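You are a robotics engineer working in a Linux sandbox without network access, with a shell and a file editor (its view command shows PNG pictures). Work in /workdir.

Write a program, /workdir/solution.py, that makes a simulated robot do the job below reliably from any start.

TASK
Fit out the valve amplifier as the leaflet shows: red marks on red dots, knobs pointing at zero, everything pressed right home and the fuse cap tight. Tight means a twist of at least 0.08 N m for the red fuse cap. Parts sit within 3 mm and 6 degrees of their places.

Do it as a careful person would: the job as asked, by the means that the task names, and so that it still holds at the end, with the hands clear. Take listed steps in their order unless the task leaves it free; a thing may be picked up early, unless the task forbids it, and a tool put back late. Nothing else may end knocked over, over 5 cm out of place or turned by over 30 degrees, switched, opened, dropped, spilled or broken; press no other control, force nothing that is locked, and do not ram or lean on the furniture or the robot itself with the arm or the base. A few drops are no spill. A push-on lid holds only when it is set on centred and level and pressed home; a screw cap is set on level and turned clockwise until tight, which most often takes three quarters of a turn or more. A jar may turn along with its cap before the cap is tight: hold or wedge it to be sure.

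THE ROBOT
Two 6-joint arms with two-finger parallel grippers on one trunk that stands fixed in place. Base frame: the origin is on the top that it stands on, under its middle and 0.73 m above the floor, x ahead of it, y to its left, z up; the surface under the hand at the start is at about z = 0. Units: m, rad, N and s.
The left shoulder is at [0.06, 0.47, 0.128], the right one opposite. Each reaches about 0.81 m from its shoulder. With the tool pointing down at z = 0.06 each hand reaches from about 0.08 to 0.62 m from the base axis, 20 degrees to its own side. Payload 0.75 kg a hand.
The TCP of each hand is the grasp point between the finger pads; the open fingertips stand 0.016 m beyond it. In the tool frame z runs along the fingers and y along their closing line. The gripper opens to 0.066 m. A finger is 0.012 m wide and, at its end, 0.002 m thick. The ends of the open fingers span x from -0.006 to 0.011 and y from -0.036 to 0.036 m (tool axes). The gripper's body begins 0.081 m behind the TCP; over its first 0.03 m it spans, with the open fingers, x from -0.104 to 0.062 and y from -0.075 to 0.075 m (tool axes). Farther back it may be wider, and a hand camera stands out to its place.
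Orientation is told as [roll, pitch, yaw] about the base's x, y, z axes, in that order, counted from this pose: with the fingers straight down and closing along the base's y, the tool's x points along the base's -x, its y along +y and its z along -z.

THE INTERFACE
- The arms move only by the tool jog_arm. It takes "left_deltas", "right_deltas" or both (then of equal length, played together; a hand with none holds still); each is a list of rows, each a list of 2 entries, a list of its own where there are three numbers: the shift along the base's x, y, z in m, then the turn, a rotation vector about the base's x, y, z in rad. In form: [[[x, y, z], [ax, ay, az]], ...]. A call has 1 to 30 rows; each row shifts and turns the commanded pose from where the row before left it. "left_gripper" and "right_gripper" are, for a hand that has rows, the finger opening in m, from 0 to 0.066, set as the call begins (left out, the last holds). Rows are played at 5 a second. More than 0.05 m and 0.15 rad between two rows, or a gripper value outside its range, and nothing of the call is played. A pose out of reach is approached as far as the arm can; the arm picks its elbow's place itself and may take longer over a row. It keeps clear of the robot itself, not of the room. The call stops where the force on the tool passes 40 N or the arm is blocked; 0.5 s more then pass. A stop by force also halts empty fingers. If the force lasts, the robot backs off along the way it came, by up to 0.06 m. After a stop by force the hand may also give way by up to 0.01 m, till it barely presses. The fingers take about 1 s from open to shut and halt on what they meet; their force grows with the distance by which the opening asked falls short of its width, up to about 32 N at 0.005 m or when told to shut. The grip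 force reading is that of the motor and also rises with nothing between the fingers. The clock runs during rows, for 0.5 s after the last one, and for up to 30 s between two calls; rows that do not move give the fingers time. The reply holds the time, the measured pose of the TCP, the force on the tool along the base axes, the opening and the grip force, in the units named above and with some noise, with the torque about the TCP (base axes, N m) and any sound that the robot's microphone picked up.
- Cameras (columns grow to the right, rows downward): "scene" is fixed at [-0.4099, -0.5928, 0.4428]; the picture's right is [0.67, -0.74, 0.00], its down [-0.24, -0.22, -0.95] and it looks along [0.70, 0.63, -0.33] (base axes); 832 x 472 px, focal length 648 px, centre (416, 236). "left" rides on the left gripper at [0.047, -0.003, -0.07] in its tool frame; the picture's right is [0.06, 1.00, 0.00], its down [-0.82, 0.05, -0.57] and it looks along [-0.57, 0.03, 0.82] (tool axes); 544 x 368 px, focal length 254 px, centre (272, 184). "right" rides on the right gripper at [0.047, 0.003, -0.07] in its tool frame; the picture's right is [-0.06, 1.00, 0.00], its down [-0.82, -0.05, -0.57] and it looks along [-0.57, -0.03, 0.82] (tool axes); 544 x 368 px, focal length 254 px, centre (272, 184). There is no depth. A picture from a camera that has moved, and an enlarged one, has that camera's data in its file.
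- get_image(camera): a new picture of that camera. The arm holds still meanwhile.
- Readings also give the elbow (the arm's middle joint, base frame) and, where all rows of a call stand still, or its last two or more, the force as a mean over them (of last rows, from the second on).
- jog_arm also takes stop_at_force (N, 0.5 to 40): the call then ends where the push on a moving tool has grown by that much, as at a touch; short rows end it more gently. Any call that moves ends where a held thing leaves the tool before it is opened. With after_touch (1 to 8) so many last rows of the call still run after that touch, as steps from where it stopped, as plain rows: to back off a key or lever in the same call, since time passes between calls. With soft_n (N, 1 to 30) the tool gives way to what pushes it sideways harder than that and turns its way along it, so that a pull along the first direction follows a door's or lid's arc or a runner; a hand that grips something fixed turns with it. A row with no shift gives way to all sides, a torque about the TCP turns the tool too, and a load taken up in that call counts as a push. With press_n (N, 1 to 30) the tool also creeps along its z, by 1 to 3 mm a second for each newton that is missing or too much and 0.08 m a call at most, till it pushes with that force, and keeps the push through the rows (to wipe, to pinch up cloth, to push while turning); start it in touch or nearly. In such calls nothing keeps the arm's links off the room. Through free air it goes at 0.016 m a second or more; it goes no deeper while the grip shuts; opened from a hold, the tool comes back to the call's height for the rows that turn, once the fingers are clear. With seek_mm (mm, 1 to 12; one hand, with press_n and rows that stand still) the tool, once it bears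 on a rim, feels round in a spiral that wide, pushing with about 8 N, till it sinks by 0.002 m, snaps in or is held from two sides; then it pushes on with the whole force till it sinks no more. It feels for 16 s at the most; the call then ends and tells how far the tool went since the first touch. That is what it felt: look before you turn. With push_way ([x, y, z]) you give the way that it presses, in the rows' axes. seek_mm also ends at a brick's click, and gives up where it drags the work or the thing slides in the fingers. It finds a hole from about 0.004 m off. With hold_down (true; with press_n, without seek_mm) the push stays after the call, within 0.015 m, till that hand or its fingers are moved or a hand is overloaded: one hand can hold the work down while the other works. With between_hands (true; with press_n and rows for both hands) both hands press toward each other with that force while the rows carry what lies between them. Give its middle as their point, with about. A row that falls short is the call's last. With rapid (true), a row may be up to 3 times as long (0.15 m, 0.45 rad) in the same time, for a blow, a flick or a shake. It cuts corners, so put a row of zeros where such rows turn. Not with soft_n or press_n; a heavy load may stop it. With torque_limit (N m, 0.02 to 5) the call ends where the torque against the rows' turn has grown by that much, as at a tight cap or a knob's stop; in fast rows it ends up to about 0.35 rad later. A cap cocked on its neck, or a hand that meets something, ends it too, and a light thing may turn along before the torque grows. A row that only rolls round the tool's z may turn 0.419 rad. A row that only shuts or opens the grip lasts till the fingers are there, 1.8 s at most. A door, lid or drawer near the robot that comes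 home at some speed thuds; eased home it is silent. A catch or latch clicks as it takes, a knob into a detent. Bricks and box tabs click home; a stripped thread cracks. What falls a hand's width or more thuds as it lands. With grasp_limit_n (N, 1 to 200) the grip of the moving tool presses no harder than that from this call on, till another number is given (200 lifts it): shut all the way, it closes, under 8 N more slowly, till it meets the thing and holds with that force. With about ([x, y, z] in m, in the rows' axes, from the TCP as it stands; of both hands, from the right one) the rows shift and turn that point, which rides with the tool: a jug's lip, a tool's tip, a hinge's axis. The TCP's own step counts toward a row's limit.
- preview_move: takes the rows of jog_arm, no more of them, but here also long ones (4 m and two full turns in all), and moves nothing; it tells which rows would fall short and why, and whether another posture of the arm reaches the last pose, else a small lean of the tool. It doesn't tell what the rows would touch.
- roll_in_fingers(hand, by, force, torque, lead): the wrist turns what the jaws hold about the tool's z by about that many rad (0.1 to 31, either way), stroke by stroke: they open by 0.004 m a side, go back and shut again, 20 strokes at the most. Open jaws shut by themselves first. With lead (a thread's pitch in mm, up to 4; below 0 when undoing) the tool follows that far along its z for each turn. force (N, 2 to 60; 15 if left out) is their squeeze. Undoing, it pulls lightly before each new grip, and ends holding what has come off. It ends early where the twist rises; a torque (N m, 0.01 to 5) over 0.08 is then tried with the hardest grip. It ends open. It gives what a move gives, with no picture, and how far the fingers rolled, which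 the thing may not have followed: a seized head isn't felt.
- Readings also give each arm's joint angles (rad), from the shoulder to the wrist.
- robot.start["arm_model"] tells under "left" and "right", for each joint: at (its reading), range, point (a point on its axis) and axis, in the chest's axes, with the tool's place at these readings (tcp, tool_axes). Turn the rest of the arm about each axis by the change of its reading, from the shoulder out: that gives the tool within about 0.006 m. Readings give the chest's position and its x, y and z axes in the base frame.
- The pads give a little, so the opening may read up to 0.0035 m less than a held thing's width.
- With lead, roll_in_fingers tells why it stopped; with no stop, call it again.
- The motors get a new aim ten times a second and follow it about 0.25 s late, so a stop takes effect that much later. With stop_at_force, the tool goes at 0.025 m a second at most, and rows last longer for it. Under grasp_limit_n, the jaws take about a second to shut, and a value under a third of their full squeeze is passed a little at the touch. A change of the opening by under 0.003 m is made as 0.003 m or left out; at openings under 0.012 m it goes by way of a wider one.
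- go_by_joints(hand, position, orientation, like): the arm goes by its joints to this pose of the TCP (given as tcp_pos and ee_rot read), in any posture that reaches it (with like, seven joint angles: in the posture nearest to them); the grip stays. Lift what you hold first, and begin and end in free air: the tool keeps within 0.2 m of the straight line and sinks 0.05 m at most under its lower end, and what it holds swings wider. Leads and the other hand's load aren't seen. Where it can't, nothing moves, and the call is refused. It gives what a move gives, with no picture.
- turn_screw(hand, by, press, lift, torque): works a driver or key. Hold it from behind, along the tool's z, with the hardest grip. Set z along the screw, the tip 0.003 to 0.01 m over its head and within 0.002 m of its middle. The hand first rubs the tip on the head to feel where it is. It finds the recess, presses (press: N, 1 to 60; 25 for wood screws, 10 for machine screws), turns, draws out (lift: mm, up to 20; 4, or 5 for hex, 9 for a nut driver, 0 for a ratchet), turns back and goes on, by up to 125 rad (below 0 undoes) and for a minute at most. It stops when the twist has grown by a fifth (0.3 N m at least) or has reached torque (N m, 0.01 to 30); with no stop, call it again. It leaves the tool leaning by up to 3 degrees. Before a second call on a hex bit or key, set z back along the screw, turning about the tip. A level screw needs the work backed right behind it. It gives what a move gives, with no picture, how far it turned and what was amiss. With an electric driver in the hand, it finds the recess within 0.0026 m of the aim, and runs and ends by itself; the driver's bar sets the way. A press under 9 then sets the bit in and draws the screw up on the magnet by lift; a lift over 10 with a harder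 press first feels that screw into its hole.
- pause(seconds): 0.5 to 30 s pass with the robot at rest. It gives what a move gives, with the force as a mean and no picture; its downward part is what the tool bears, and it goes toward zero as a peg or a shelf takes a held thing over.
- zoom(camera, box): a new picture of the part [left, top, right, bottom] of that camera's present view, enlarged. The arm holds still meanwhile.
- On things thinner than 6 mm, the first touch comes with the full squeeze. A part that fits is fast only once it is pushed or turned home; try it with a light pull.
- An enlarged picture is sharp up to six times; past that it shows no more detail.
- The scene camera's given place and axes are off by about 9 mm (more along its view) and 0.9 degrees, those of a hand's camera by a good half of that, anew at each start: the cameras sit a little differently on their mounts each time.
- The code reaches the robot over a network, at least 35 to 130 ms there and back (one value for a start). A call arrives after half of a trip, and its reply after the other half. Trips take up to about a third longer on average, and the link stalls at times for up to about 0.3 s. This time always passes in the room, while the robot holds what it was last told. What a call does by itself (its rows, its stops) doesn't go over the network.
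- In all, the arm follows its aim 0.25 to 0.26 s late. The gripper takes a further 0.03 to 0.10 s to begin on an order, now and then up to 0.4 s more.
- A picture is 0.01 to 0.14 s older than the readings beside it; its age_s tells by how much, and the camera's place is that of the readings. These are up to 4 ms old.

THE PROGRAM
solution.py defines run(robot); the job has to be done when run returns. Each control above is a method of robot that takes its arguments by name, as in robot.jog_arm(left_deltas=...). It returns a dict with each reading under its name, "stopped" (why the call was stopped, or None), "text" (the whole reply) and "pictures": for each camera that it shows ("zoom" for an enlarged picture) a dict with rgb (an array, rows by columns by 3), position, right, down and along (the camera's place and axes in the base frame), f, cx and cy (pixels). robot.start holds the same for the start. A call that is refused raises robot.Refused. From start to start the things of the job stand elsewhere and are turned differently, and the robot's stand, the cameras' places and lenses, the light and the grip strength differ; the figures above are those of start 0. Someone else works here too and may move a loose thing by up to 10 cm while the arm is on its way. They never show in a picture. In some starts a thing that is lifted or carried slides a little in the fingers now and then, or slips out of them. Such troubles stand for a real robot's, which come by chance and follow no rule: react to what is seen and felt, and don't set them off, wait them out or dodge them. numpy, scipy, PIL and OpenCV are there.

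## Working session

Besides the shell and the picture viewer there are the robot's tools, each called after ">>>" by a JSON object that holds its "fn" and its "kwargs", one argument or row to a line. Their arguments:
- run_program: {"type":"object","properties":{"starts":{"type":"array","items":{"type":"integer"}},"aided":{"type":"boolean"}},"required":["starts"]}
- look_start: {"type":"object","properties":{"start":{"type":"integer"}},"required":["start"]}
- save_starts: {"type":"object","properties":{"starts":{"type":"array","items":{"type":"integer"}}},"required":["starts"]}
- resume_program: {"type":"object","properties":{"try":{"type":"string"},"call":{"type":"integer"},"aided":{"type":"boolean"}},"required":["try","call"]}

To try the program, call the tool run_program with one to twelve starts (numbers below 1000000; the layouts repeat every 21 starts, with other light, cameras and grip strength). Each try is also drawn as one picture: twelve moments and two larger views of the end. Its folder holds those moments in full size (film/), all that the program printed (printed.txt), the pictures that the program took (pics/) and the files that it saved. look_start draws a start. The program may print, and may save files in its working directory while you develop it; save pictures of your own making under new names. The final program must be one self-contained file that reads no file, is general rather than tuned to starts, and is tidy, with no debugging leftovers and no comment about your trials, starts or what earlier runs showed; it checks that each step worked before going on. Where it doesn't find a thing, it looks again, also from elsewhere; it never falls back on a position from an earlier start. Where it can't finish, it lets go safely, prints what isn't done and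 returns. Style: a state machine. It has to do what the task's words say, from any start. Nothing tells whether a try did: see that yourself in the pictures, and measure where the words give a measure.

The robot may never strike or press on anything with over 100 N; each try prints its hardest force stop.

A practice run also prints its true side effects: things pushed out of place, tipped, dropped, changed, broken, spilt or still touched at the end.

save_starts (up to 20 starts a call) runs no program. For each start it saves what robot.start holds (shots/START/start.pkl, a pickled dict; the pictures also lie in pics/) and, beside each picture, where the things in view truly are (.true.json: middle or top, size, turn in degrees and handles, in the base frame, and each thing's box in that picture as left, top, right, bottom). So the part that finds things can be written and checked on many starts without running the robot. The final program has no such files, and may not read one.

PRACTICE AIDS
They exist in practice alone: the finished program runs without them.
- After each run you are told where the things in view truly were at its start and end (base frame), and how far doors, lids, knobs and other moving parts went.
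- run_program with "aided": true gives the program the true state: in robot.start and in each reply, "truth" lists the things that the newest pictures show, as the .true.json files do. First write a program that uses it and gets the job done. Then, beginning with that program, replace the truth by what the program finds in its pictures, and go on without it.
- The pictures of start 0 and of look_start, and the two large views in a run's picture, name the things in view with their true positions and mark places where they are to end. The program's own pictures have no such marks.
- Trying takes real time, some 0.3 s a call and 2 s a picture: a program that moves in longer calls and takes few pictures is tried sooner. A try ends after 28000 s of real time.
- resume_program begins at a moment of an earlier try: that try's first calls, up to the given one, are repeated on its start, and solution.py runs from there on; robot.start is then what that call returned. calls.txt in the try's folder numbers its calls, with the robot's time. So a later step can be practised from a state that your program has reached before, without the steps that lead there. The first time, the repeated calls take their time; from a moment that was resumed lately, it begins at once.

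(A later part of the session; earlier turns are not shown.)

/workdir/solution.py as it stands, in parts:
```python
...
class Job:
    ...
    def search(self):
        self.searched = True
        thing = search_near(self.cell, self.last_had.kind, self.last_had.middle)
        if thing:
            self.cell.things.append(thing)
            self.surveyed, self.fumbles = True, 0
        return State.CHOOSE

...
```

```bash
cd /workdir; cat > exp/lint.py <<'EOF'
import ast,collections,re
src=open('/workdir/solution.py').read(); t=ast.parse(src)
loads=collections.Counter()
for n in ast.walk(t):
    if isinstance(n,ast.Name) and isinstance(n.ctx,ast.Load): loads[n.id]+=1
    if isinstance(n,ast.Attribute) and isinstance(n.ctx,ast.Load): loads[n.attr]+=1
for n in t.body:
    names=[]
    if isinstance(n,(ast.FunctionDef,ast.ClassDef)): names=[n.name]
    if isinstance(n,ast.Assign): names=[x.id for tg in n.targets for x in ast.walk(tg) if isinstance(x,ast.Name)]
    if isinstance(n,(ast.Import,ast.ImportFrom)): names=[a.asname or a.name for a in n.names]
    for a in names:
        if not loads[a]: print('unused top',a)
    if isinstance(n,ast.ClassDef) and n.name not in('Job','State'):
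        for m in n.body:
            if isinstance(m,ast.FunctionDef) and not m.name.startswith('__') and not loads[m.name]: print('unused method',n.name,m.name)
            if isinstance(m,ast.AnnAssign) and not loads[m.target.id]: print('unused field',n.name,m.target.id)
for n in ast.walk(t):
    if isinstance(n,ast.Attribute) and isinstance(n.ctx,ast.Store) and not loads[n.attr]: print('unused attr',n.attr,n.lineno)
    if isinstance(n,ast.FunctionDef):
        l={x.id for x in ast.walk(n) if isinstance(x,ast.Name) and isinstance(x.ctx,ast.Load)}
        for x in ast.walk(n):
            if isinstance(x,ast.Name) and isinstance(x.ctx,ast.Store) and x.id not in l and x.id!='_': print('unused local',n.name,x.id,x.lineno)
        for a in n.args.args:
            if a.arg not in l and a.arg not in('self','_'): print('unused arg',n.name,a.arg)
print('long lines',sum(len(l)>130 for l in src.splitlines()),max(map(len,src.splitlines())))
for i,l in enumerate(src.splitlines(),1):
    if re.search(r'\b(trial|start \d|debug|TODO|truth|aided|open\(|print\()',l): print(i,l.strip()[:150])
EOF
python3 exp/lint.py; sed -n 711,982p solution.py
```

```text
unused method View on_level
long lines 7 139
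2993 print(f"{self.state.name}: {setback}")
3160 print(f"Not done: the {kind.name} stands {error[2, 3] / MM:.0f} mm proud.")
3198 print("Not done: " + ", ".join(step.kind.name for step in self.steps) if self.steps else "All parts are fitted.")
# ------------------------------------------------------------------------------------------------
# Pictures
# ------------------------------------------------------------------------------------------------

# The corners of a finger as x, y (from its pad) and z in the tool's frame.
FINGER_OUTLINE = MM * np.array([
    [x, y, z] for z, xs, ys in ((17, (-6, 10), (-1.5, 4)), (-10, (-14, 17), (-1, 15)), (-55, (-25, 30), (0, 32)))
    for x in xs for y in ys])


def finger_corners(tool, opening):
    """For each finger the points that enclose it."""
    return [moved(tool, (FINGER_OUTLINE + [0, opening / 2, 0]) * [1, side, 1]) for side in (1, -1)]


class View:
    """A hand camera's picture, the pose of that camera, and where the picture is of use."""

    def __init__(self, picture, arm):
        self.rgb = picture["rgb"].astype(np.float32)
        self.focal = picture["f"]
        self.centre = np.array([picture["cx"], picture["cy"]]) - 0.5
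        self.size = np.array(self.rgb.shape[1::-1])
        self.arm, self.motors = arm, arm.read_joints()
        self.tool = arm.tool
        self.pose = self.tool @ arm.mount
        self.smoothed = {}
        self.free = np.ones(self.rgb.shape[:2], np.uint8)
        # A thin part shows between the fingers right up to the pads.
        self.blot(finger_corners(self.tool, max(arm.opening, 0.013)))

    def blot(self, bodies):
        """Leaves out what the bodies, each given by its corners, cover."""
        self.free = self.free.copy()
        for corners in bodies:
            if ((corners - place(self.pose)) @ self.pose[:3, 2]).max() > 0.02:
                pixels = np.clip(self.project(corners), -2e4, 2e4)
                cv2.fillConvexPoly(self.free, cv2.convexHull(np.round(pixels).astype(np.int32)), 0)
        self.inner = cv2.erode(self.free, np.ones((7, 7), np.uint8), borderValue=0)

    def without(self, bodies):
        view = copy.copy(self)
        view.blot(bodies)
        return view

    def taken_from(self, pose):
        view = copy.copy(self)
        view.pose = pose
        return view

    def project(self, points, pose=None):
        """Where points lie in the picture; the pose, if given, is the camera's in their frame."""
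        pose = self.pose if pose is None else pose
        local = (np.asarray(points) - place(pose)) @ pose[:3, :3]
        return self.centre + self.focal * local[..., :2] / np.maximum(local[..., 2:], 1e-3)

    def rays(self, pixels):
        flat = (np.asarray(pixels, float) - self.centre) / self.focal
        return np.concatenate([flat, np.ones_like(flat[..., :1])], -1) @ self.pose[:3, :3].T

    def on_level(self, pixels, height):
        """The points at a height that lie behind the pixels."""
        rays = self.rays(pixels)
        return place(self.pose) + rays * (height - self.pose[2, 3]) / np.minimum(rays[..., 2:], -1e-3)

    def shows(self, pixels):
        return sample(self.free, pixels, cv2.INTER_NEAREST) > 0

    def shows_well(self, pixels):
        return sample(self.inner, pixels, cv2.INTER_NEAREST) > 0

    def logs(self, blur):
        """The logarithms of the colours, blurred by about so many pixels."""
        level = round(2 * np.log2(max(blur, 0.6)))
        if level not in self.smoothed:
            self.smoothed[level] = np.log(cv2.GaussianBlur(self.rgb, (0, 0), 2 ** (level / 2)) + 12)
        return self.smoothed[level]


def sample(image, pixels, method=cv2.INTER_LINEAR):
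    """The image's values at the pixels (... x 2), zero outside it."""
    flat = np.asarray(pixels, np.float32).reshape(-1, 2)
    count = len(flat)
    padded = np.zeros((count // 1024 + 1, 1024, 2), np.float32)
    padded.reshape(-1, 2)[:count] = np.clip(flat, -10, 1e4)
    values = cv2.remap(image, padded, None, method).reshape(-1, *image.shape[2:])[:count]
    return values.reshape(np.shape(pixels)[:-1] + image.shape[2:])


def plane(xs, ys, z):
    """The points of a level raster, rows by columns."""
    x, y = np.meshgrid(xs, ys)
    return np.stack([x, y, np.full_like(x, z)], -1)


def peak_offset(before, at, after):
    """Where between its neighbours a sampled peak lies."""
    return np.clip(0.5 * (before - after) / np.minimum(before - 2 * at + after, -1e-9), -1, 1)


# ------------------------------------------------------------------------------------------------
# The chassis. Its frame lies on the table under its middle, x along it and y toward its back.
# ------------------------------------------------------------------------------------------------

PLATE = 0.048
SOCKET_TOP = PLATE + 3 * MM
VALVE_SOCKETS = MM * np.array([[-104, 26], [-56, 26], [-4, 26]])
CAPACITOR_SOCKET = MM * np.array([56, 38])
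VALVE_PINS = MM * np.array([[0, 9.75], [-8, 0], [8, 0], [0, -6.5]])
CAPACITOR_PINS = MM * np.array([[-7, 4], [7, 4], [0, -8.5]])
PINS_MIDDLE = MM * np.array([0, 1, 0])
JACKS = MM * np.array([[-130, 54], [-130, -2], [24, 54], [24, -2]])
SHAFTS = MM * np.array([[-80, -46], [-10, -46]])
FUSE_HOLDER = MM * np.array([112, -42])
CHASSIS_SOLIDS = [box([-0.152, -0.077, 0], [0.152, 0.077, PLATE + MM]), box([0.08, 0.0, 0], [0.14, 0.07, 0.096])]
# How far the chassis may seem off the table, and tilted, before and after the arms are calibrated.
UNCALIBRATED, CALIBRATED = (0.03, 0.08), (1.5 * MM, 0.005)

# Round marks on the plate: radius, half width of the patch in quarter radii, weights of R, G and B.
SPOT_KINDS = {"hole": (1.9 * MM, 7, (-1, 0, 0)), "red": (2.6 * MM, 6, (1, -1, 0)),
              "jack": (2.2 * MM, 5, (-1, 0, 0)), "dot": (0.9 * MM, 8, (1, 0, 0)),
              "socket": (17 * MM, 6, (1, 0, 0))}
SPOTS = ([("hole", (*(socket + pin), SOCKET_TOP)) for socket in VALVE_SOCKETS for pin in VALVE_PINS]
         + [("hole", (*(CAPACITOR_SOCKET + pin), SOCKET_TOP)) for pin in CAPACITOR_PINS]
         + [("red", (x, y - 20 * MM, PLATE)) for x, y in (*VALVE_SOCKETS, CAPACITOR_SOCKET)]
         + [("jack", (x, y, PLATE + MM)) for x, y in JACKS]
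         + [("dot", (x + 21 * MM * np.cos(angle), y + 21 * MM * np.sin(angle), PLATE))
            for x, y in SHAFTS for angle in DEG * (240 - 30 * np.arange(10))])
SPOT_PLACES = np.array([point for _, point in SPOTS])


def find_spot(view, channel, camera, kind, point, reach):
    """The pixel of a round mark within reach of the point, or None."""
    radius, half, _ = SPOT_KINDS[kind]
    step = radius / 4
    count = int(reach / step) + half + 1
    steps = np.arange(-count, count + 1) * step
    pixels = view.project(plane(steps, steps, 0.0) + point, camera)
    if not view.shows(pixels[count, count]):
        return None
    patch = sample(channel, pixels)
    rows, columns = np.mgrid[-half:half + 1, -half:half + 1]
    disc = cv2.GaussianBlur(np.clip(4.5 - np.hypot(rows, columns), 0, 1).astype(np.float32), (0, 0), 1.0)
    likeness = cv2.matchTemplate(patch, disc, cv2.TM_CCOEFF_NORMED)
    contrast = cv2.matchTemplate(patch, disc, cv2.TM_CCOEFF) / (disc.var() * disc.size)
    inner = np.where(contrast > 12, likeness, 0)[1:-1, 1:-1]
    row, column = np.add(np.unravel_index(inner.argmax(), inner.shape), 1)
    if inner.max() < 0.72:
        return None
    offset = np.array([column + peak_offset(*likeness[row, column - 1:column + 2]),
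                       row + peak_offset(*likeness[row - 1:row + 2, column])]) + half - count
    return view.project(point + np.append(offset * step, 0), camera)


def fit_chassis(view, chassis, points, pixels, noise, doubt):
    """Fits the chassis to the pixels; doubt is how far it may seem off the table or tilted."""
    seen_from = inverse(chassis) @ view.pose
    centre = shift(points.mean(0))

    def correction(x):
        return centre @ motion(x) @ inverse(centre)

    def misses(x):
        errors = (view.project(moved(correction(x), points), seen_from) - pixels) / noise
        errors /= (1 + (errors ** 2).sum(1, keepdims=True) / 4) ** 0.35
        pose = chassis @ correction(x)
        return np.concatenate([errors.ravel(), [place(pose, place(centre))[2] - centre[2, 3]] / doubt[:1],
                               pose[:2, 2] / doubt[1]])

    chassis = chassis @ correction(least_squares(misses, np.zeros(6), x_scale=0.01, method="lm").x)
    return chassis, length(view.project(moved(chassis, points)) - pixels)


def find_marks(view, chassis, reach):
    """Which of the marks show within reach of their places, and their pixels."""
    channels = {kind: view.rgb @ np.float32(weights) for kind, (_, _, weights) in SPOT_KINDS.items()}
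    camera = inverse(chassis) @ view.pose
    pixels = [find_spot(view, channels[kind], camera, kind, point, reach) for (kind, _), point in zip(SPOTS, SPOT_PLACES)]
    indices = np.flatnonzero([pixel is not None for pixel in pixels])
    return indices, np.reshape([pixels[index] for index in indices], (-1, 2))


def track_chassis(view, chassis, doubt, reaches=(4 * MM, 2 * MM, 1 * MM)):
    """The chassis pose near the given one that the marks show, and which marks were seen."""
    pixel_size = length(place(view.pose) - place(chassis, UP * PLATE)) / view.focal
    noise = max(0.3, 0.15 * MM / pixel_size)
    for reach in reaches:
        indices, pixels = find_marks(view, chassis, reach)
        if len(indices) < 4:
            return chassis, indices[:0]
        chassis, errors = fit_chassis(view, chassis, SPOT_PLACES[indices], pixels,
                                      max(noise, reach / pixel_size / 5), np.array(doubt))
    return chassis, indices[errors < 3 * noise]


def glimpse_chassis(view, chassis):
    """The shift of the chassis on which a few marks agree, and the line of sight to them, if there are such.

    The small dots are easily mistaken, so it takes three of them.
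    """
    indices, pixels = find_marks(view, chassis, 5 * MM)
    sights, offsets = unit(view.rays(pixels)), place(view.pose) - moved(chassis, SPOT_PLACES[indices])
    shifts = offsets - sights * (sights * offsets).sum(1, keepdims=True)
    agreeing = length(shifts[:, None] - shifts) < 1.5 * MM
    votes = agreeing @ np.array([1 if SPOTS[index][0] == "dot" else 3 for index in indices])
    if votes.max(initial=0) < 3:
        return np.zeros(3), None
    chosen = agreeing[votes.argmax()]
    return shifts[chosen].mean(0), sights[chosen].mean(0)


def chassis_pattern(cell):
    """How green, and how white, the chassis looks from above."""
    points = plane(np.arange(-0.165, 0.165, cell), np.arange(-0.09, 0.09, cell), 0.0)[..., :2]

    def patch(middle, half):
        return (np.abs(points - middle) < half).all(-1)

    white = np.any([patch(socket, 17 * MM) for socket in (*VALVE_SOCKETS, CAPACITOR_SOCKET)], 0)
    green = patch([0, 0], [0.14, 0.075]) & ~white & ~patch([0.11, 0.035], [0.028, 0.035])
    return np.float32(np.stack([green, white], -1)), points[0, 0]


def guess_chassis(view, scales):
    """Rough chassis poses, the likeliest first."""
    cell = 4 * MM
    pattern, corner = chassis_pattern(cell)
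    smooth = cv2.GaussianBlur(view.rgb, (0, 0), max(0.5, view.focal * cell / view.pose[2, 3] / 2))
    red, green, blue = np.moveaxis(smooth + 8, -1, 0)
    greenness = np.clip((np.minimum(green, blue) / red - 1.1) / 0.25, 0, 1)
    whiteness = np.clip(smooth.min(-1) / np.median(smooth[view.free > 0]) - 1.2, 0, 0.8)
    looks = np.float32(np.stack([greenness, whiteness], -1) * view.free[..., None])
    cells = np.arange(-100, 100)
    guesses = []
    for yaw, scale in itertools.product(circle(90), scales):
        frame = on_table(0.36, 0, yaw, PLATE)
        points = moved(frame, plane(cells * cell * scale, cells * cell * scale, 0.0))
        _, score, _, at = cv2.minMaxLoc(cv2.matchTemplate(sample(looks, view.project(points)), pattern,
                                                          cv2.TM_CCOEFF_NORMED))
        guesses.append((score, yaw, scale, place(frame, [*(((cells[0] + np.array(at)) * cell - corner) * scale), 0])))
    chosen = []
    for score, yaw, scale, middle in sorted(guesses, key=lambda guess: -guess[0])[:40]:
        if all(abs(wrapped(yaw - heading(other))) > 7 * DEG for other in chosen):
            middle = place(view.pose) + (middle - place(view.pose)) / scale
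            chosen.append(shift(middle - UP * PLATE) @ turn("z", yaw))
    return chosen[:3] + [chosen[0] @ turn("z", np.pi)]


def onto_sockets(view, chassis, doubt):
    """Draws a rough pose onto the white sockets, as far as they are still bare."""
    red = cv2.GaussianBlur(view.rgb[..., 0], (0, 0), 3 * MM * view.focal / length(place(view.pose) - place(chassis)))
    points = np.array([[x, y, SOCKET_TOP] for x, y in (*VALVE_SOCKETS, CAPACITOR_SOCKET)])
    found = [(point, find_spot(view, red, inverse(chassis) @ view.pose, "socket", point, 14 * MM)) for point in points]
    found = [(point, pixel) for point, pixel in found if pixel is not None]
    if len(found) < 3:
        return chassis
    return fit_chassis(view, chassis, *map(np.array, zip(*found)), 1.5, np.array(doubt))[0]


def search_chassis(view, doubt, expected=None):
    """The chassis where it is expected or anywhere in the picture: its pose and the marks that were seen."""
    reaches = 5 * MM, 5 * MM, 3 * MM, 2 * MM, MM
    best = (None, []) if expected is None else track_chassis(view, expected, doubt, reaches)
    if len(best[1]) < 24:
        for guess in guess_chassis(view, (1.0,) if doubt is CALIBRATED else (0.92, 1.0, 1.08)):
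            found = track_chassis(view, onto_sockets(view, guess, doubt), doubt, reaches)
            best = max(best, found, key=lambda entry: len(entry[1]))
            if len(best[1]) >= 24:
                break
    return best
```

```bash
cd /workdir; sed -n 1497,2028p solution.py
```

```text
# ------------------------------------------------------------------------------------------------
# Where to look from, and finding out how the arms and cameras truly sit
# ------------------------------------------------------------------------------------------------

# Things are looked at this far above the picture's middle, where the fingers are not in the way.
SIGHT_LINE = turn("x", 23 * DEG)


def vantages(arm, target, distances, tilts, azimuths=circle(12), rolls=circle(12)):
    """Postures in reach that look at the target, with the distance, tilt and azimuth of each."""
    distance, tilt, azimuth, roll = grid(distances, tilts, azimuths, rolls)
    cameras = (shift(target) @ pointing(azimuth, tilt, roll) @ shift(-distance[:, None] * UP)
               @ inverse(SIGHT_LINE))
    joints = arm.solve(cameras @ inverse(arm.mount), margin=0.06)
    good = np.isfinite(joints[:, 0])
    return joints[good], distance[good], tilt[good], azimuth[good]


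def in_sight(arm, joints, points):
    """For each posture, which points show in the picture beside the open fingers."""
    local = moved(inverse(tool_pose(arm.side, joints) @ arm.mount), points)
    across, down = np.moveaxis(local[..., :2] / np.maximum(local[..., 2:], 1e-3), -1, 0)
    inside = (np.abs(across) < 0.98) & (np.abs(down) < 0.67)
    return inside & ((down < -0.24) | (np.abs(across - 0.04) < 0.26 + 0.3 * np.maximum(down, 0)))


def calibrate(arms, sightings, chassis):
    """Fits the joints' offsets and the cameras' mounts to sightings of the chassis.

    A sighting is a view and the camera's pose in the chassis frame. The chassis lies flat on the
    table and stays put from one sighting to the next, but for a jump when someone moves it.
    Returns how far each sighting disagrees, in mm.
    """
    mounts = [arm.given_mount for arm in arms]
    owners = np.array([arms.index(view.arm) for view, _ in sightings])
    motors = np.array([view.motors for view, _ in sightings])
    seen = inverse(np.array([camera for _, camera in sightings])) @ shift(UP * PLATE)
    level = shift(UP * PLATE)
    weights = np.array([1, 1, 1, 0.25, 0.25, 0.25]) / MM
    spread = np.tile([0.05, 0.02, 0.02, 0.06, 0.04, 0.06, 0.004, 0.004, 0.008, 0.012, 0.012, 0.012], len(arms))

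    def plates(x):
        poses = np.empty_like(seen)
        for index, (arm, own) in enumerate(zip(arms, x.reshape(-1, 12))):
            mine = owners == index
            poses[mine] = tool_pose(arm.side, motors[mine] + own[:6]) @ mounts[index] @ motion(own[6:]) @ seen[mine]
        return inverse(chassis @ level) @ poses

    def misses(x, scale):
        errors = numbers(plates(x)) * weights
        groups = [errors[:, 2:5]] + [(errors[step:] - errors[:-step])[:, [0, 1, 5]] / 2 for step in (1, 2, 3)]
        softened = [group / (1 + (group ** 2).sum(1, keepdims=True) / scale ** 2) ** 0.45 for group in groups]
        return np.concatenate([group.ravel() / 0.4 for group in softened] + [x / spread])

    x = np.zeros(12 * len(arms))
    for scale in (30, 8, 3, 1.5):
        x = least_squares(misses, x, x_scale=spread, args=(scale,), method="lm").x
    for arm, mount, own in zip(arms, mounts, x.reshape(-1, 12)):
        arm.offsets, arm.mount = own[:6], mount @ motion(own[6:])
    return length((numbers(plates(x)) * weights)[:, 2:5])


# ------------------------------------------------------------------------------------------------
# Fitting things at rest and things in a hand
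# ------------------------------------------------------------------------------------------------

FAINT_FIT, GOOD_FIT, FAIR_FIT, PLAIN_FIT = 0.18, 0.3, 0.35, 0.5
WIDE_REACHES = 5 * MM, 3 * MM, 1.5 * MM, MM
# How far an arm's readings may be off, and a view that is placed by the chassis's marks.
ARM_ERROR, VIEW_ERROR = 2 * MM, 0.4 * MM


def floor_under(thing):
    """The height below which a thing that stands in a block is hidden."""
    in_block = upright(thing.pose) and thing.pose[2, 3] > 2.5 * MM and not thing.perched
    return thing.kind.stances[0].floor if in_block else -1.0


def fit_resting(views, thing, reaches, slack=0.01, marks=False):
    """Fits a thing that rests as before, up to about the slack from where it was."""
    shape = thing.kind.shape
    if upright(thing.pose):
        frame, rise, tumble = on_table(*thing.middle[:2], heading(thing.pose), thing.middle[2]), 1.2 * MM, (0.01, 0.01)
    else:
        frame = on_table(*thing.middle[:2], np.arctan2(thing.pose[1, 2], thing.pose[0, 2]), thing.middle[2])
        rise, tip = (slack, 8 * slack) if thing.perched else (1.2 * MM, 0.015)
        tumble = (0.15 if marks else 0.005, tip)
    spin = 0.2 if marks or not upright(thing.pose) or len(thing.kind.stances[0].turns) > 1 else 1e-4
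    return fit_outlines(views, shape.pieces if marks else shape.body, thing.pose, frame,
                        [slack, slack, rise, *tumble, spin], reaches, floor_under(thing))


def find_near(views, kind, point, radius, stances=None, cell=2 * MM, tries=4):
    """The best fit of a thing of that kind, resting in any way, within the radius of the point."""
    steps = np.arange(-round(radius / cell), round(radius / cell) + 1) * cell
    shifts = plane(steps, steps, 0.0).reshape(-1, 3)
    fits = []
    for rest in stances or kind.stances:
        poses = on_table(point[0], point[1], rest.turns) @ rest.pose
        scores = sum(scan_outline(view, kind.shape.body, poses, shifts, cell, floor=rest.floor,
                                  spacing=max(1.5 * cell, kind.size / 30)) for view in views)
        fits += [(fit_resting(views, Thing(kind, guess), (2.5 * cell, 3 * MM, 1.5 * MM)), rest.odds)
                 for guess in likeliest(kind.shape, poses, shifts, scores, tries)]
    return max(fits, key=lambda entry: entry[0].score * entry[1])[0]


def fit_in_block(view, fuse):
    """Fits the fuse where its block holds it; by itself it shows too little, since it mirrors the wood."""
    block = find_near([view], FUSE_BLOCK, fuse.middle, 0.02)
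    pose = shift(place(block.pose @ FUSE.stances[0].pose) - place(fuse.pose)) @ fuse.pose
    fit = fit_resting([view], Thing(FUSE, pose), (1.2 * MM, MM), 0.4 * MM)
    return fit if block.score > GOOD_FIT else block


def find_holder(view, expected, radius):
    """The fit of the fuse holder on the plate, within the radius of the expected pose."""
    steps = np.arange(-radius, radius + MM / 2, MM)
    shifts = plane(steps, steps, 0.0).reshape(-1, 3) @ expected[:3, :3].T
    start = shift(shifts[scan_outline(view, HOLDER_SHAPE.body, expected[None], shifts, MM).argmax()]) @ expected
    return fit_outlines([view], HOLDER_SHAPE.body, expected, expected, [radius, radius, 0.7 * MM, 1e-4, 1e-4, 1e-4],
                        (2 * MM, 1.2 * MM), start=start)


def mark_shown(view, fit, shape):
    """Whether the fit found the mark that tells a part's turn: by its edges, or as redder than beside it."""
    index = len(shape.body)
    line = shape.marks[0].corners.mean(0) + np.outer(np.linspace(-4, 4, 9), UP * MM)
    colours = sample(view.logs(0.7), view.project(moved(fit.pose @ turn("z", np.array([0, -0.35, 0.35])), line)))
    on, *beside = np.median(colours[..., 0] - colours[..., 1], 1)
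    return fit.amount[index] > 0.012 and (fit.support[index] > 0.5 or on - min(beside) > 0.3)


def pivot(thing, grip):
    """The frame between the pads that hold a part: y across them and z along the part."""
    frame = thing.pose @ grip.pose @ shift(UP * grip.back)
    frame[:3, 0] = unit(np.cross(frame[:3, 1], thing.pose[:3, 2] - 1e-3 * frame[:3, 2]))
    frame[:3, 2] = np.cross(frame[:3, 0], frame[:3, 1])
    return frame


def likely_errors(kind):
    """Poses in a part's frame to begin fits from, where its edges could be taken for each other."""
    if kind is FUSE:
        return shift(np.outer([0, -5, 5], UP * MM))
    return turn("z", DEG * np.array([0, -7, 7] if kind.shape.marks else [0]))


def best_fit(fits):
    return max(fits, key=lambda fit: fit.score)


def unless_beaten(fit, rival, lead=0.08):
    return rival if rival.score > fit.score + lead else fit


def fit_held(views, thing, grip, reaches, slack=1.0, starts=(np.eye(4),), **options):
    """Fits a part that the fingers hold; it can slide and swing between the pads, and roll a little."""
    roll = 0.15 * slack if thing.kind.shape.marks else 0.015
    doubt = [4 * MM * slack, 1.5 * MM, 5 * MM * slack, 0.015, thing.kind.swing * slack, roll]
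    return best_fit(fit_outlines(views, thing.kind.shape.pieces, thing.pose, pivot(thing, grip), doubt, reaches,
                                 start=thing.pose @ start, **options) for start in starts)


def search_held(views, thing, grip):
    """Fits a part that may have slid or swung far between the pads; a fit counts for more if more of it shows."""
    frame, cell = pivot(thing, grip), 2 * MM
    poses = frame @ turn("y", DEG * np.arange(-120, 121, 5)) @ inverse(frame) @ thing.pose
    along, aside = grid(np.arange(-14, 15) * cell, np.arange(-9, 10) * cell)
    shifts = np.outer(along, frame[:3, 2]) + np.outer(aside, frame[:3, 0])
    scores = sum(scan_outline(view, thing.kind.shape.body, poses, shifts, cell, spacing=thing.kind.size / 30) for view in views)
    fits = [fit_held(views, Thing(thing.kind, guess), replace(grip, pose=inverse(guess) @ thing.pose @ grip.pose),
                     WIDE_REACHES, play=ARM_ERROR * np.eye(3))
            for guess in likeliest(thing.kind.shape, poses, shifts, scores, 8)]
    return max(fits, key=lambda fit: fit.score * fit.amount.sum() ** 0.35)


def rival_hold(views, thing, grip, fit):
    """The fit of a held part, or one elsewhere between the pads that suits the views clearly better."""
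    swung = search_held(views, thing, grip)
    stayed = fit_held(views, Thing(thing.kind, fit.pose), grip, (1.5 * MM, MM), slack=0.1, play=ARM_ERROR * np.eye(3))
    return swung if swung.score > stayed.score + 0.12 else fit


# ------------------------------------------------------------------------------------------------
# Finding things anywhere on the table: spots of the right colour and size, then fits of the shape
# ------------------------------------------------------------------------------------------------

MAP_CELL = 4 * MM
MAP_XS, MAP_YS = np.arange(-0.04, 0.66, MAP_CELL), np.arange(-0.54, 0.54, MAP_CELL)
# What there is to find, look-alikes together. The leaflet leans on a board at the table's far side.
INVENTORY = [(LEAFLET,), (GUARD,), (VALVE_BLOCK,), (FUSE_BLOCK,), (CAPACITOR,), (CAP,),
             KNOBS, (SMALL_VALVE, SMALL_VALVE, LARGE_VALVE), (FUSE,)]
FAR_SIDE = np.array([[0.6, y, 0] for y in (0.05, -0.15, 0.25)])


def seen_from_above(view, height):
    """The view's log colours on a level map, less the table's, and where the map is seen."""
    pixels = view.project(plane(MAP_XS, MAP_YS, height))
    logs, shown = sample(view.logs(1.2), pixels), view.shows_well(pixels)
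    table = np.median(logs[shown], axis=0) if shown.any() else 0
    return (logs - table) * shown[..., None], np.float32(shown)


def likely_spots(views, look, radius, height, count):
    """The points at that height round which a patch of that radius has the look most."""
    total, weight = 0.0, 0.5
    for view in views:
        logs, shown = seen_from_above(view, height)
        channel = logs @ np.float32(LOOKS[look])
        (inner, cover), (outer, wide_cover) = ([cv2.GaussianBlur(image, (0, 0), share * radius / MAP_CELL)
                                                for image in (channel, shown)] for share in (0.6, 1.6))
        total = total + inner - cover * outer / (wide_cover + 1e-6)
        weight = weight + cover
    response = total / weight
    peaks = (response == cv2.dilate(response, np.ones((int(radius / MAP_CELL) * 2 + 3,) * 2))) & (response > 0.05)
    return plane(MAP_XS, MAP_YS, height)[peaks][np.argsort(-response[peaks])[:count]]


def shares_shown(views, thing):
    points = moved(thing.pose, thing.kind.balls[:, :3])
    return np.array([view.shows_well(view.project(points)).mean() for view in views])


def best_views(views, thing):
    """The views that show most of a thing."""
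    shares = shares_shown(views, thing)
    ranks = shares - 0.3 * np.array([length(place(view.pose) - thing.middle) for view in views])
    count, least = (len(views), 0.02) if thing.kind is LEAFLET else (3, max(0.6 * shares.max(), 0.1))
    return [views[index] for index in np.argsort(-ranks)[:count] if shares[index] > least]


def rescored(views, kind, fit, odds=1.0):
    """The fit, scored in each view by itself, since the views do not quite agree. It counts less if half hidden."""
    thing = Thing(kind, fit.pose)
    if fit.score <= FAINT_FIT or kind is LEAFLET:
        return fit
    fits = [fit_resting([view], thing, (2.5 * MM, 1.5 * MM), 2 * MM) for view in views]
    score = np.average([each.score for each in fits], weights=[each.amount.sum() + 1e-9 for each in fits])
    return Fit(fit.pose, score * odds * min(0.4 + shares_shown(views, thing).max(), 1))


def candidates(views, bare_views, kind, things, earlier):
    """Yields fits of a kind of thing wherever there may be one: where one was, in a block, or at a likely spot."""
    for thing in earlier:
        if thing.kind is kind:
            near = best_views(views if floor_under(thing) > 0 else bare_views, thing)
            yield rescored(near, kind, fit_resting(near, thing, WIDE_REACHES[:3])) if near else Fit(thing.pose, FAIR_FIT)
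    guesses = []
    for rest in kind.stances:
        if rest.floor > 0:
            guesses += [(0, hole, rest, 4 * MM, views) for hole in holes_for(kind, things)]
        else:
            height, count = place(rest.pose, kind.shape.middle)[2], int(np.clip(1.2 / kind.size, 4, 26))
            spots = FAR_SIDE if kind is LEAFLET else likely_spots(bare_views, *kind.spot, height, count)
            guesses += [(rank, spot, rest, 0.008 + kind.size / 4, bare_views) for rank, spot in enumerate(spots)]
    for _, point, rest, radius, usable in sorted(guesses, key=lambda guess: guess[0]):
        near = best_views(usable, Thing(kind, on_table(*point[:2], 0) @ rest.pose))
        if near:
            yield rescored(near, kind, find_near(near, kind, point, radius, [rest], max(2.5 * MM, radius / 12), 1), rest.odds)


def identify(kinds, finder, refuted):
    """Finds one thing, with its score, for each of some kinds that may look alike, each at a place of its own.

    finder(kind) yields fits. A fit counts less where a close look has refuted such a thing.
    """
    places, options = [], {}
    for kind in dict.fromkeys(kinds):
        for fit in finder(kind):
            middle = Thing(kind, fit.pose).middle
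            fit.score *= 0.6 ** sum(wrong.kind is kind and length(wrong.middle - middle) < kind.size / 3 for wrong in refuted)
            index = next((i for i, other in enumerate(places) if length(other - middle) < kind.size / 3), len(places))
            places += [middle] * (index == len(places))
            options[kind, index] = max(options.get((kind, index), fit), fit, key=lambda option: option.score)
            if len(kinds) == 1 and kind is not LEAFLET and fit.score > PLAIN_FIT:
                break
    fits = [[options.get((kind, index), Fit(None)) for index in range(len(places))] for kind in kinds]
    scores = np.reshape([[fit.score for fit in row] for row in fits], (len(kinds), len(places)))
    return [(Thing(kinds[row], fits[row][column].pose), scores[row, column])
            for row, column in zip(*linear_sum_assignment(scores, True))]


def disc_on_map(breadth):
    return cv2.getStructuringElement(cv2.MORPH_ELLIPSE, (round(breadth / MAP_CELL),) * 2)


def relief(image, shown):
    """By how much a map is brighter than its surroundings."""
    blurred, cover = (cv2.GaussianBlur(layer, (0, 0), 0.03 / MAP_CELL) for layer in (image, shown))
    return image - blurred / (cover + 1e-6)


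def find_clutter(views):
    """Boxes round what stands out from the table in all views; what is broad is taken to be tall.

    What is dark right beside the things that the views leave out is their shadow.
    """
    maps = [seen_from_above(view, 0.008) for view in views]
    count = sum(shown for _, shown in maps)
    sunny = cv2.erode(np.uint8(count > 0), disc_on_map(0.044)) > 0
    votes = 0
    for logs, shown in maps:
        light = np.maximum(logs.max(-1) - 0.15, relief(logs.mean(-1).clip(min=-0.3), shown)) > 0.2
        dark = (logs.min(-1) < -0.65) & (relief(logs.mean(-1), shown) < -0.18) & sunny
        votes = votes + shown * (light | dark)
    occupied, solids = np.uint8(votes > 0.6 * count), []
    for breadth, height in ((0.012, 0.035), (0.06, 0.15)):
        patches = cv2.morphologyEx(occupied, cv2.MORPH_OPEN, disc_on_map(breadth), borderValue=0)
        for contour in cv2.findContours(patches, cv2.RETR_EXTERNAL, cv2.CHAIN_APPROX_SIMPLE)[0]:
            middle, sides, angle = cv2.minAreaRect(contour)
            x, y = np.array([MAP_XS[0], MAP_YS[0]]) + MAP_CELL * np.array(middle)
            solids.append(Solid(on_table(x, y, angle * DEG), (*(MAP_CELL * (np.array(sides) + 1) / 2), height)))
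    return solids


def take_stock(views, known, earlier, refuted):
    """The things that the views show beside the known ones, and boxes round whatever else is there.

    A part that shows but faintly is listed too, since it gets a close look before it is taken.
    """
    things, bare_views = list(known), views
    for group in INVENTORY:
        kinds = list(group)
        for thing in known:
            if thing.kind in kinds:
                kinds.remove(thing.kind)
        finder = partial(candidates, views, bare_views, things=things, earlier=earlier)
        found = identify(kinds, finder, refuted) if kinds else []
        plain = [solid.corners for thing, score in found if score >= FAIR_FIT for solid in thing.solids]
        bare_views = [view.without(plain) for view in bare_views]
        things += [thing for thing, score in found if score >= (FAINT_FIT if thing.kind.holds else FAIR_FIT)]
    return things, find_clutter(bare_views)


# ------------------------------------------------------------------------------------------------
# The work cell: both arms and what is known about the things round them
# ------------------------------------------------------------------------------------------------

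UNSURVEYED = [box([-0.1, -0.7, 0], [0.8, 0.7, 0.15]), box([0.52, -0.25, 0], [0.8, 0.36, 0.27])]


class Cell:
    """With unrest above zero, choices stray from the cheapest, so that a new try differs from the last."""

    def __init__(self, robot):
        self.link = Link(robot)
        self.arms = [Arm(self.link, name) for name in SIDES]
        self.chassis = None
        self.things, self.refuted = [], []
        self.clutter = UNSURVEYED
        self.random = np.random.default_rng(0)
        self.unrest = 0.0

    def varied(self, costs):
        return costs + self.unrest * self.random.random(np.shape(costs))

    def other(self, arm):
        return self.arms[1 - self.arms.index(arm)]

    def nearest(self, point):
        return min(self.arms, key=lambda arm: length(point - shoulder_of(arm.side)))

    @property
    def holder(self):
        return next((arm for arm in self.arms if arm.held), None)

    @property
    def fitted(self):
        return [thing for thing in self.things if thing.home is not None]

    @property
    def in_hand(self):
        return [arm.carried() for arm in self.arms if arm.held]

    def loose(self, kind):
        return [thing for thing in self.things if thing.kind is kind and thing.home is None]

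    def refute(self, thing):
        """Forgets a thing that is not where it was; returns the setback that this is."""
        self.things.remove(thing)
        self.refuted.append(thing)
        return Missing(thing.kind)

    def set_chassis(self, pose):
        self.chassis = flattened(pose)
        for thing in self.fitted:
            thing.pose = self.chassis @ thing.home

    # Free space

    def furniture(self, but=None):
        """The solids that stand on the table."""
        held = [arm.held for arm in self.arms]
        solids = [solid for thing in self.things if thing is not but and thing not in held for solid in thing.solids]
        if self.chassis is not None:
            solids += [solid.at(self.chassis) for solid in CHASSIS_SOLIDS]
        return [*solids, *ROBOT_BODY, *WORK_LIMITS, *self.clutter]

    def solids(self, arm):
        other = self.other(arm)
        carried = other.carried().solids if other.held else []
        return [TABLE, *self.furniture(), *arm_solids(other, other.joints), *carried]

    def room(self, arm):
        """How far the arm and its load are from everything else."""
        return arm_clearance(arm, arm.joints[None], self.solids(arm), arm.gap, arm.load)[0]

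    def free_gap(self, arm, thing, tools, least, most):
        """The widest gap of the fingers that keeps them clear of all but the thing at the tool poses."""
        def room(gap):
            return np.array([arm_clearance(arm, arm.reach(tools), solids, gap) for solids in (self.furniture(thing), [TABLE])])

        needed = np.minimum(room(least) - 0.5 * MM, 4 * MM)
        return next((gap for gap in np.arange(min(most, WIDE_OPEN), least, -3.5 * MM) if np.all(room(gap) > needed)), least)

    def go(self, arm, goal, gap=None, more=()):
        """Takes the arm through free space to the goal joints."""
        width = arm.gap if gap is None else max(gap, arm.gap)
        for path, pace in routes(arm, goal, [*self.solids(arm), *more], width, arm.load, self.random):
            if arm.can_follow(path):
                return arm.follow(path, min(pace, 0.7 if arm.held else 1.0), gap)
        arm.refused.append(goal)
        raise NoWay(f"no free way for the {arm.name} arm")

    def go_to_best(self, arm, postures, costs, more=(), margin=0.025):
        """Goes to the cheapest free posture that there is a way to; returns its index."""
        order = np.argsort(self.varied(costs))
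        gap = None if arm.held else WIDE_OPEN
        solids = [*self.solids(arm), *more]
        free = (index for batch in np.array_split(order, len(order) // 60 + 1)
                for index in batch[arm_clearance(arm, postures[batch], solids, gap or arm.gap, arm.load) > margin])
        for index in itertools.islice((index for index in free if arm.leeway(postures[index]) > 0), 5):
            try:
                self.go(arm, postures[index], gap)
                return index
            except NoWay:
                continue
        raise NoWay(f"no free posture for the {arm.name} arm")

    def park(self, arm):
        rest = np.array([0.15 * -arm.side, -0.6, 1.85, 0, 1.7, 0]) + arm.offsets
        if np.abs(arm.joints - rest)[:3].max() > 0.1:
            self.go(arm, rest)

    # Looking round

    def sees(self, arm, joints, points, but=None, more=()):
        """For each posture, which of the points show in the picture with nothing in front of them."""
        eyes, which = np.unique(place(tool_pose(arm.side, joints) @ arm.mount).round(3), axis=0, return_inverse=True)
        steps = np.geomspace(0.008, 0.2, 18)[:, None]
        rays = points[:, None] + unit(eyes[:, None] - points)[:, :, None] * steps
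        clear = clearance(rays, np.zeros(len(steps)), [*self.furniture(but), *more]) > 0
        return clear[which.ravel()] & in_sight(arm, joints, points)

    def find_chassis(self, arm, doubt):
        """Looks where the chassis was, then over the middle of the table, till it shows."""
        places = [(0.34, 0.0), (0.42, 0.05), (0.25, 0.0), (0.34, 0.15), (0.34, -0.15)]
        for x, y in places if self.chassis is None else [self.chassis[:2, 3], *places]:
            joints, _, tilt, _ = vantages(arm, [x, y, PLATE], [0.36], DEG * np.array([10, 20, 30]))
            area = plane(x + np.linspace(-0.15, 0.15, 5), y + np.linspace(-0.2, 0.2, 5), PLATE).reshape(-1, 3)
            costs = 0.1 * travel(arm.joints, joints) + tilt - 3 * in_sight(arm, joints, area).mean(1)
            self.go_to_best(arm, joints, costs, UNSURVEYED)
            chassis, seen = search_chassis(arm.look(), doubt, self.chassis)
            if len(seen) >= 6:
                chassis, seen = search_chassis(arm.look(moved(chassis, SPOT_PLACES), 0.02), doubt, chassis)
            if len(seen) >= 14:
                return self.set_chassis(chassis)
        raise Setback("the chassis is nowhere to be seen")

    def sight_chassis(self, arm, wanted=9):
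        """Sightings of the chassis from postures as unlike each other as can be."""
        joints, *_ = vantages(arm, place(self.chassis, [-0.035, 0, PLATE]), [0.25, 0.31, 0.38],
                              DEG * np.array([8, 20, 32, 42]), circle(16), circle(16))
        shown = in_sight(arm, joints, moved(self.chassis, SPOT_PLACES)).mean(1)
        sightings, visited = [], [arm.joints]
        for _ in range(2 * wanted):
            novelty = np.min([length((joints - other) * [3, 2, 2, 2, 2, 0.5]) for other in visited], 0)
            costs = 0.15 * travel(arm.joints, joints) - novelty + 6 * np.maximum(0.85 - shown, 0)
            visited.append(joints[self.go_to_best(arm, joints, costs)])
            view = arm.look(moved(self.chassis, SPOT_PLACES), 0.045)
            found, seen = search_chassis(view, UNCALIBRATED)
            if len(seen) >= 20:
                sightings.append((view, inverse(found) @ view.pose))
                self.set_chassis(found)
            if len(sightings) == wanted:
                return sightings
        raise Setback(f"the {arm.name} camera saw the chassis too seldom")

    def calibrate(self):
        sightings = []
        for arm in self.arms:
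            self.park(self.other(arm))
            self.find_chassis(arm, UNCALIBRATED)
            sightings += self.sight_chassis(arm)
        errors = calibrate(self.arms, sightings, self.chassis)
        if np.percentile(errors, 75) > 2.0:
            raise Setback("the sightings of the chassis disagree")
        view, camera = sightings[-1]
        arm = view.arm
        self.set_chassis(tool_pose(arm.side, view.motors + arm.offsets) @ arm.mount @ inverse(camera))

    def overviews(self, arm):
        """Views that together cover the arm's half of the table, with all that is known left out."""
        cells = plane(np.arange(0.0, 0.58, 0.03), arm.side * np.arange(-0.06, 0.5, 0.03), 0.02).reshape(-1, 3)
        cells = cells[np.min([solid.distance(cells) for solid in ROBOT_BODY], 0) > 0]
        targets = plane([0.08, 0.2, 0.32, 0.44, 0.52], arm.side * np.array([0.05, 0.2, 0.35]), 0.0).reshape(-1, 3)
        targets[:, :2] += min(self.unrest, 0.04) * self.random.normal(size=(len(targets), 2))
        joints = np.vstack([vantages(arm, target, [0.36], DEG * np.array([5, 18, 30]), circle(6))[0] for target in targets])
        sight = place(tool_pose(arm.side, joints) @ arm.mount)[:, None] - cells
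        covers = in_sight(arm, joints, cells) & (unit(sight)[..., 2] > np.cos(42 * DEG))
        other = self.other(arm)
        known = [*ROBOT_BODY, *(solid.at(self.chassis) for solid in CHASSIS_SOLIDS), *arm_solids(other, other.joints),
                 *(solid for thing in self.fitted for solid in thing.solids)]
        need, views = np.ones(len(cells)), []
        while (need == 1).mean() > 0.02 and len(views) < 8:
            index = self.go_to_best(arm, joints, 3 * travel(arm.joints, joints) - covers @ need)
            loads = [solid for thing in self.in_hand for solid in thing.solids]
            views.append(arm.look().without([solid.corners for solid in known + loads]))
            need[covers[index]] *= 0.15
        return views

    def survey(self):
        """Finds anew all that is loose on the table."""
        self.clutter, views = UNSURVEYED, []
        for arm in self.arms:
            self.park(self.other(arm))
            views += self.overviews(arm)
        known = self.fitted + self.in_hand
        earlier = [thing for thing in self.things if thing not in known]
        self.things, self.clutter = take_stock(views, known, earlier, self.refuted)
```

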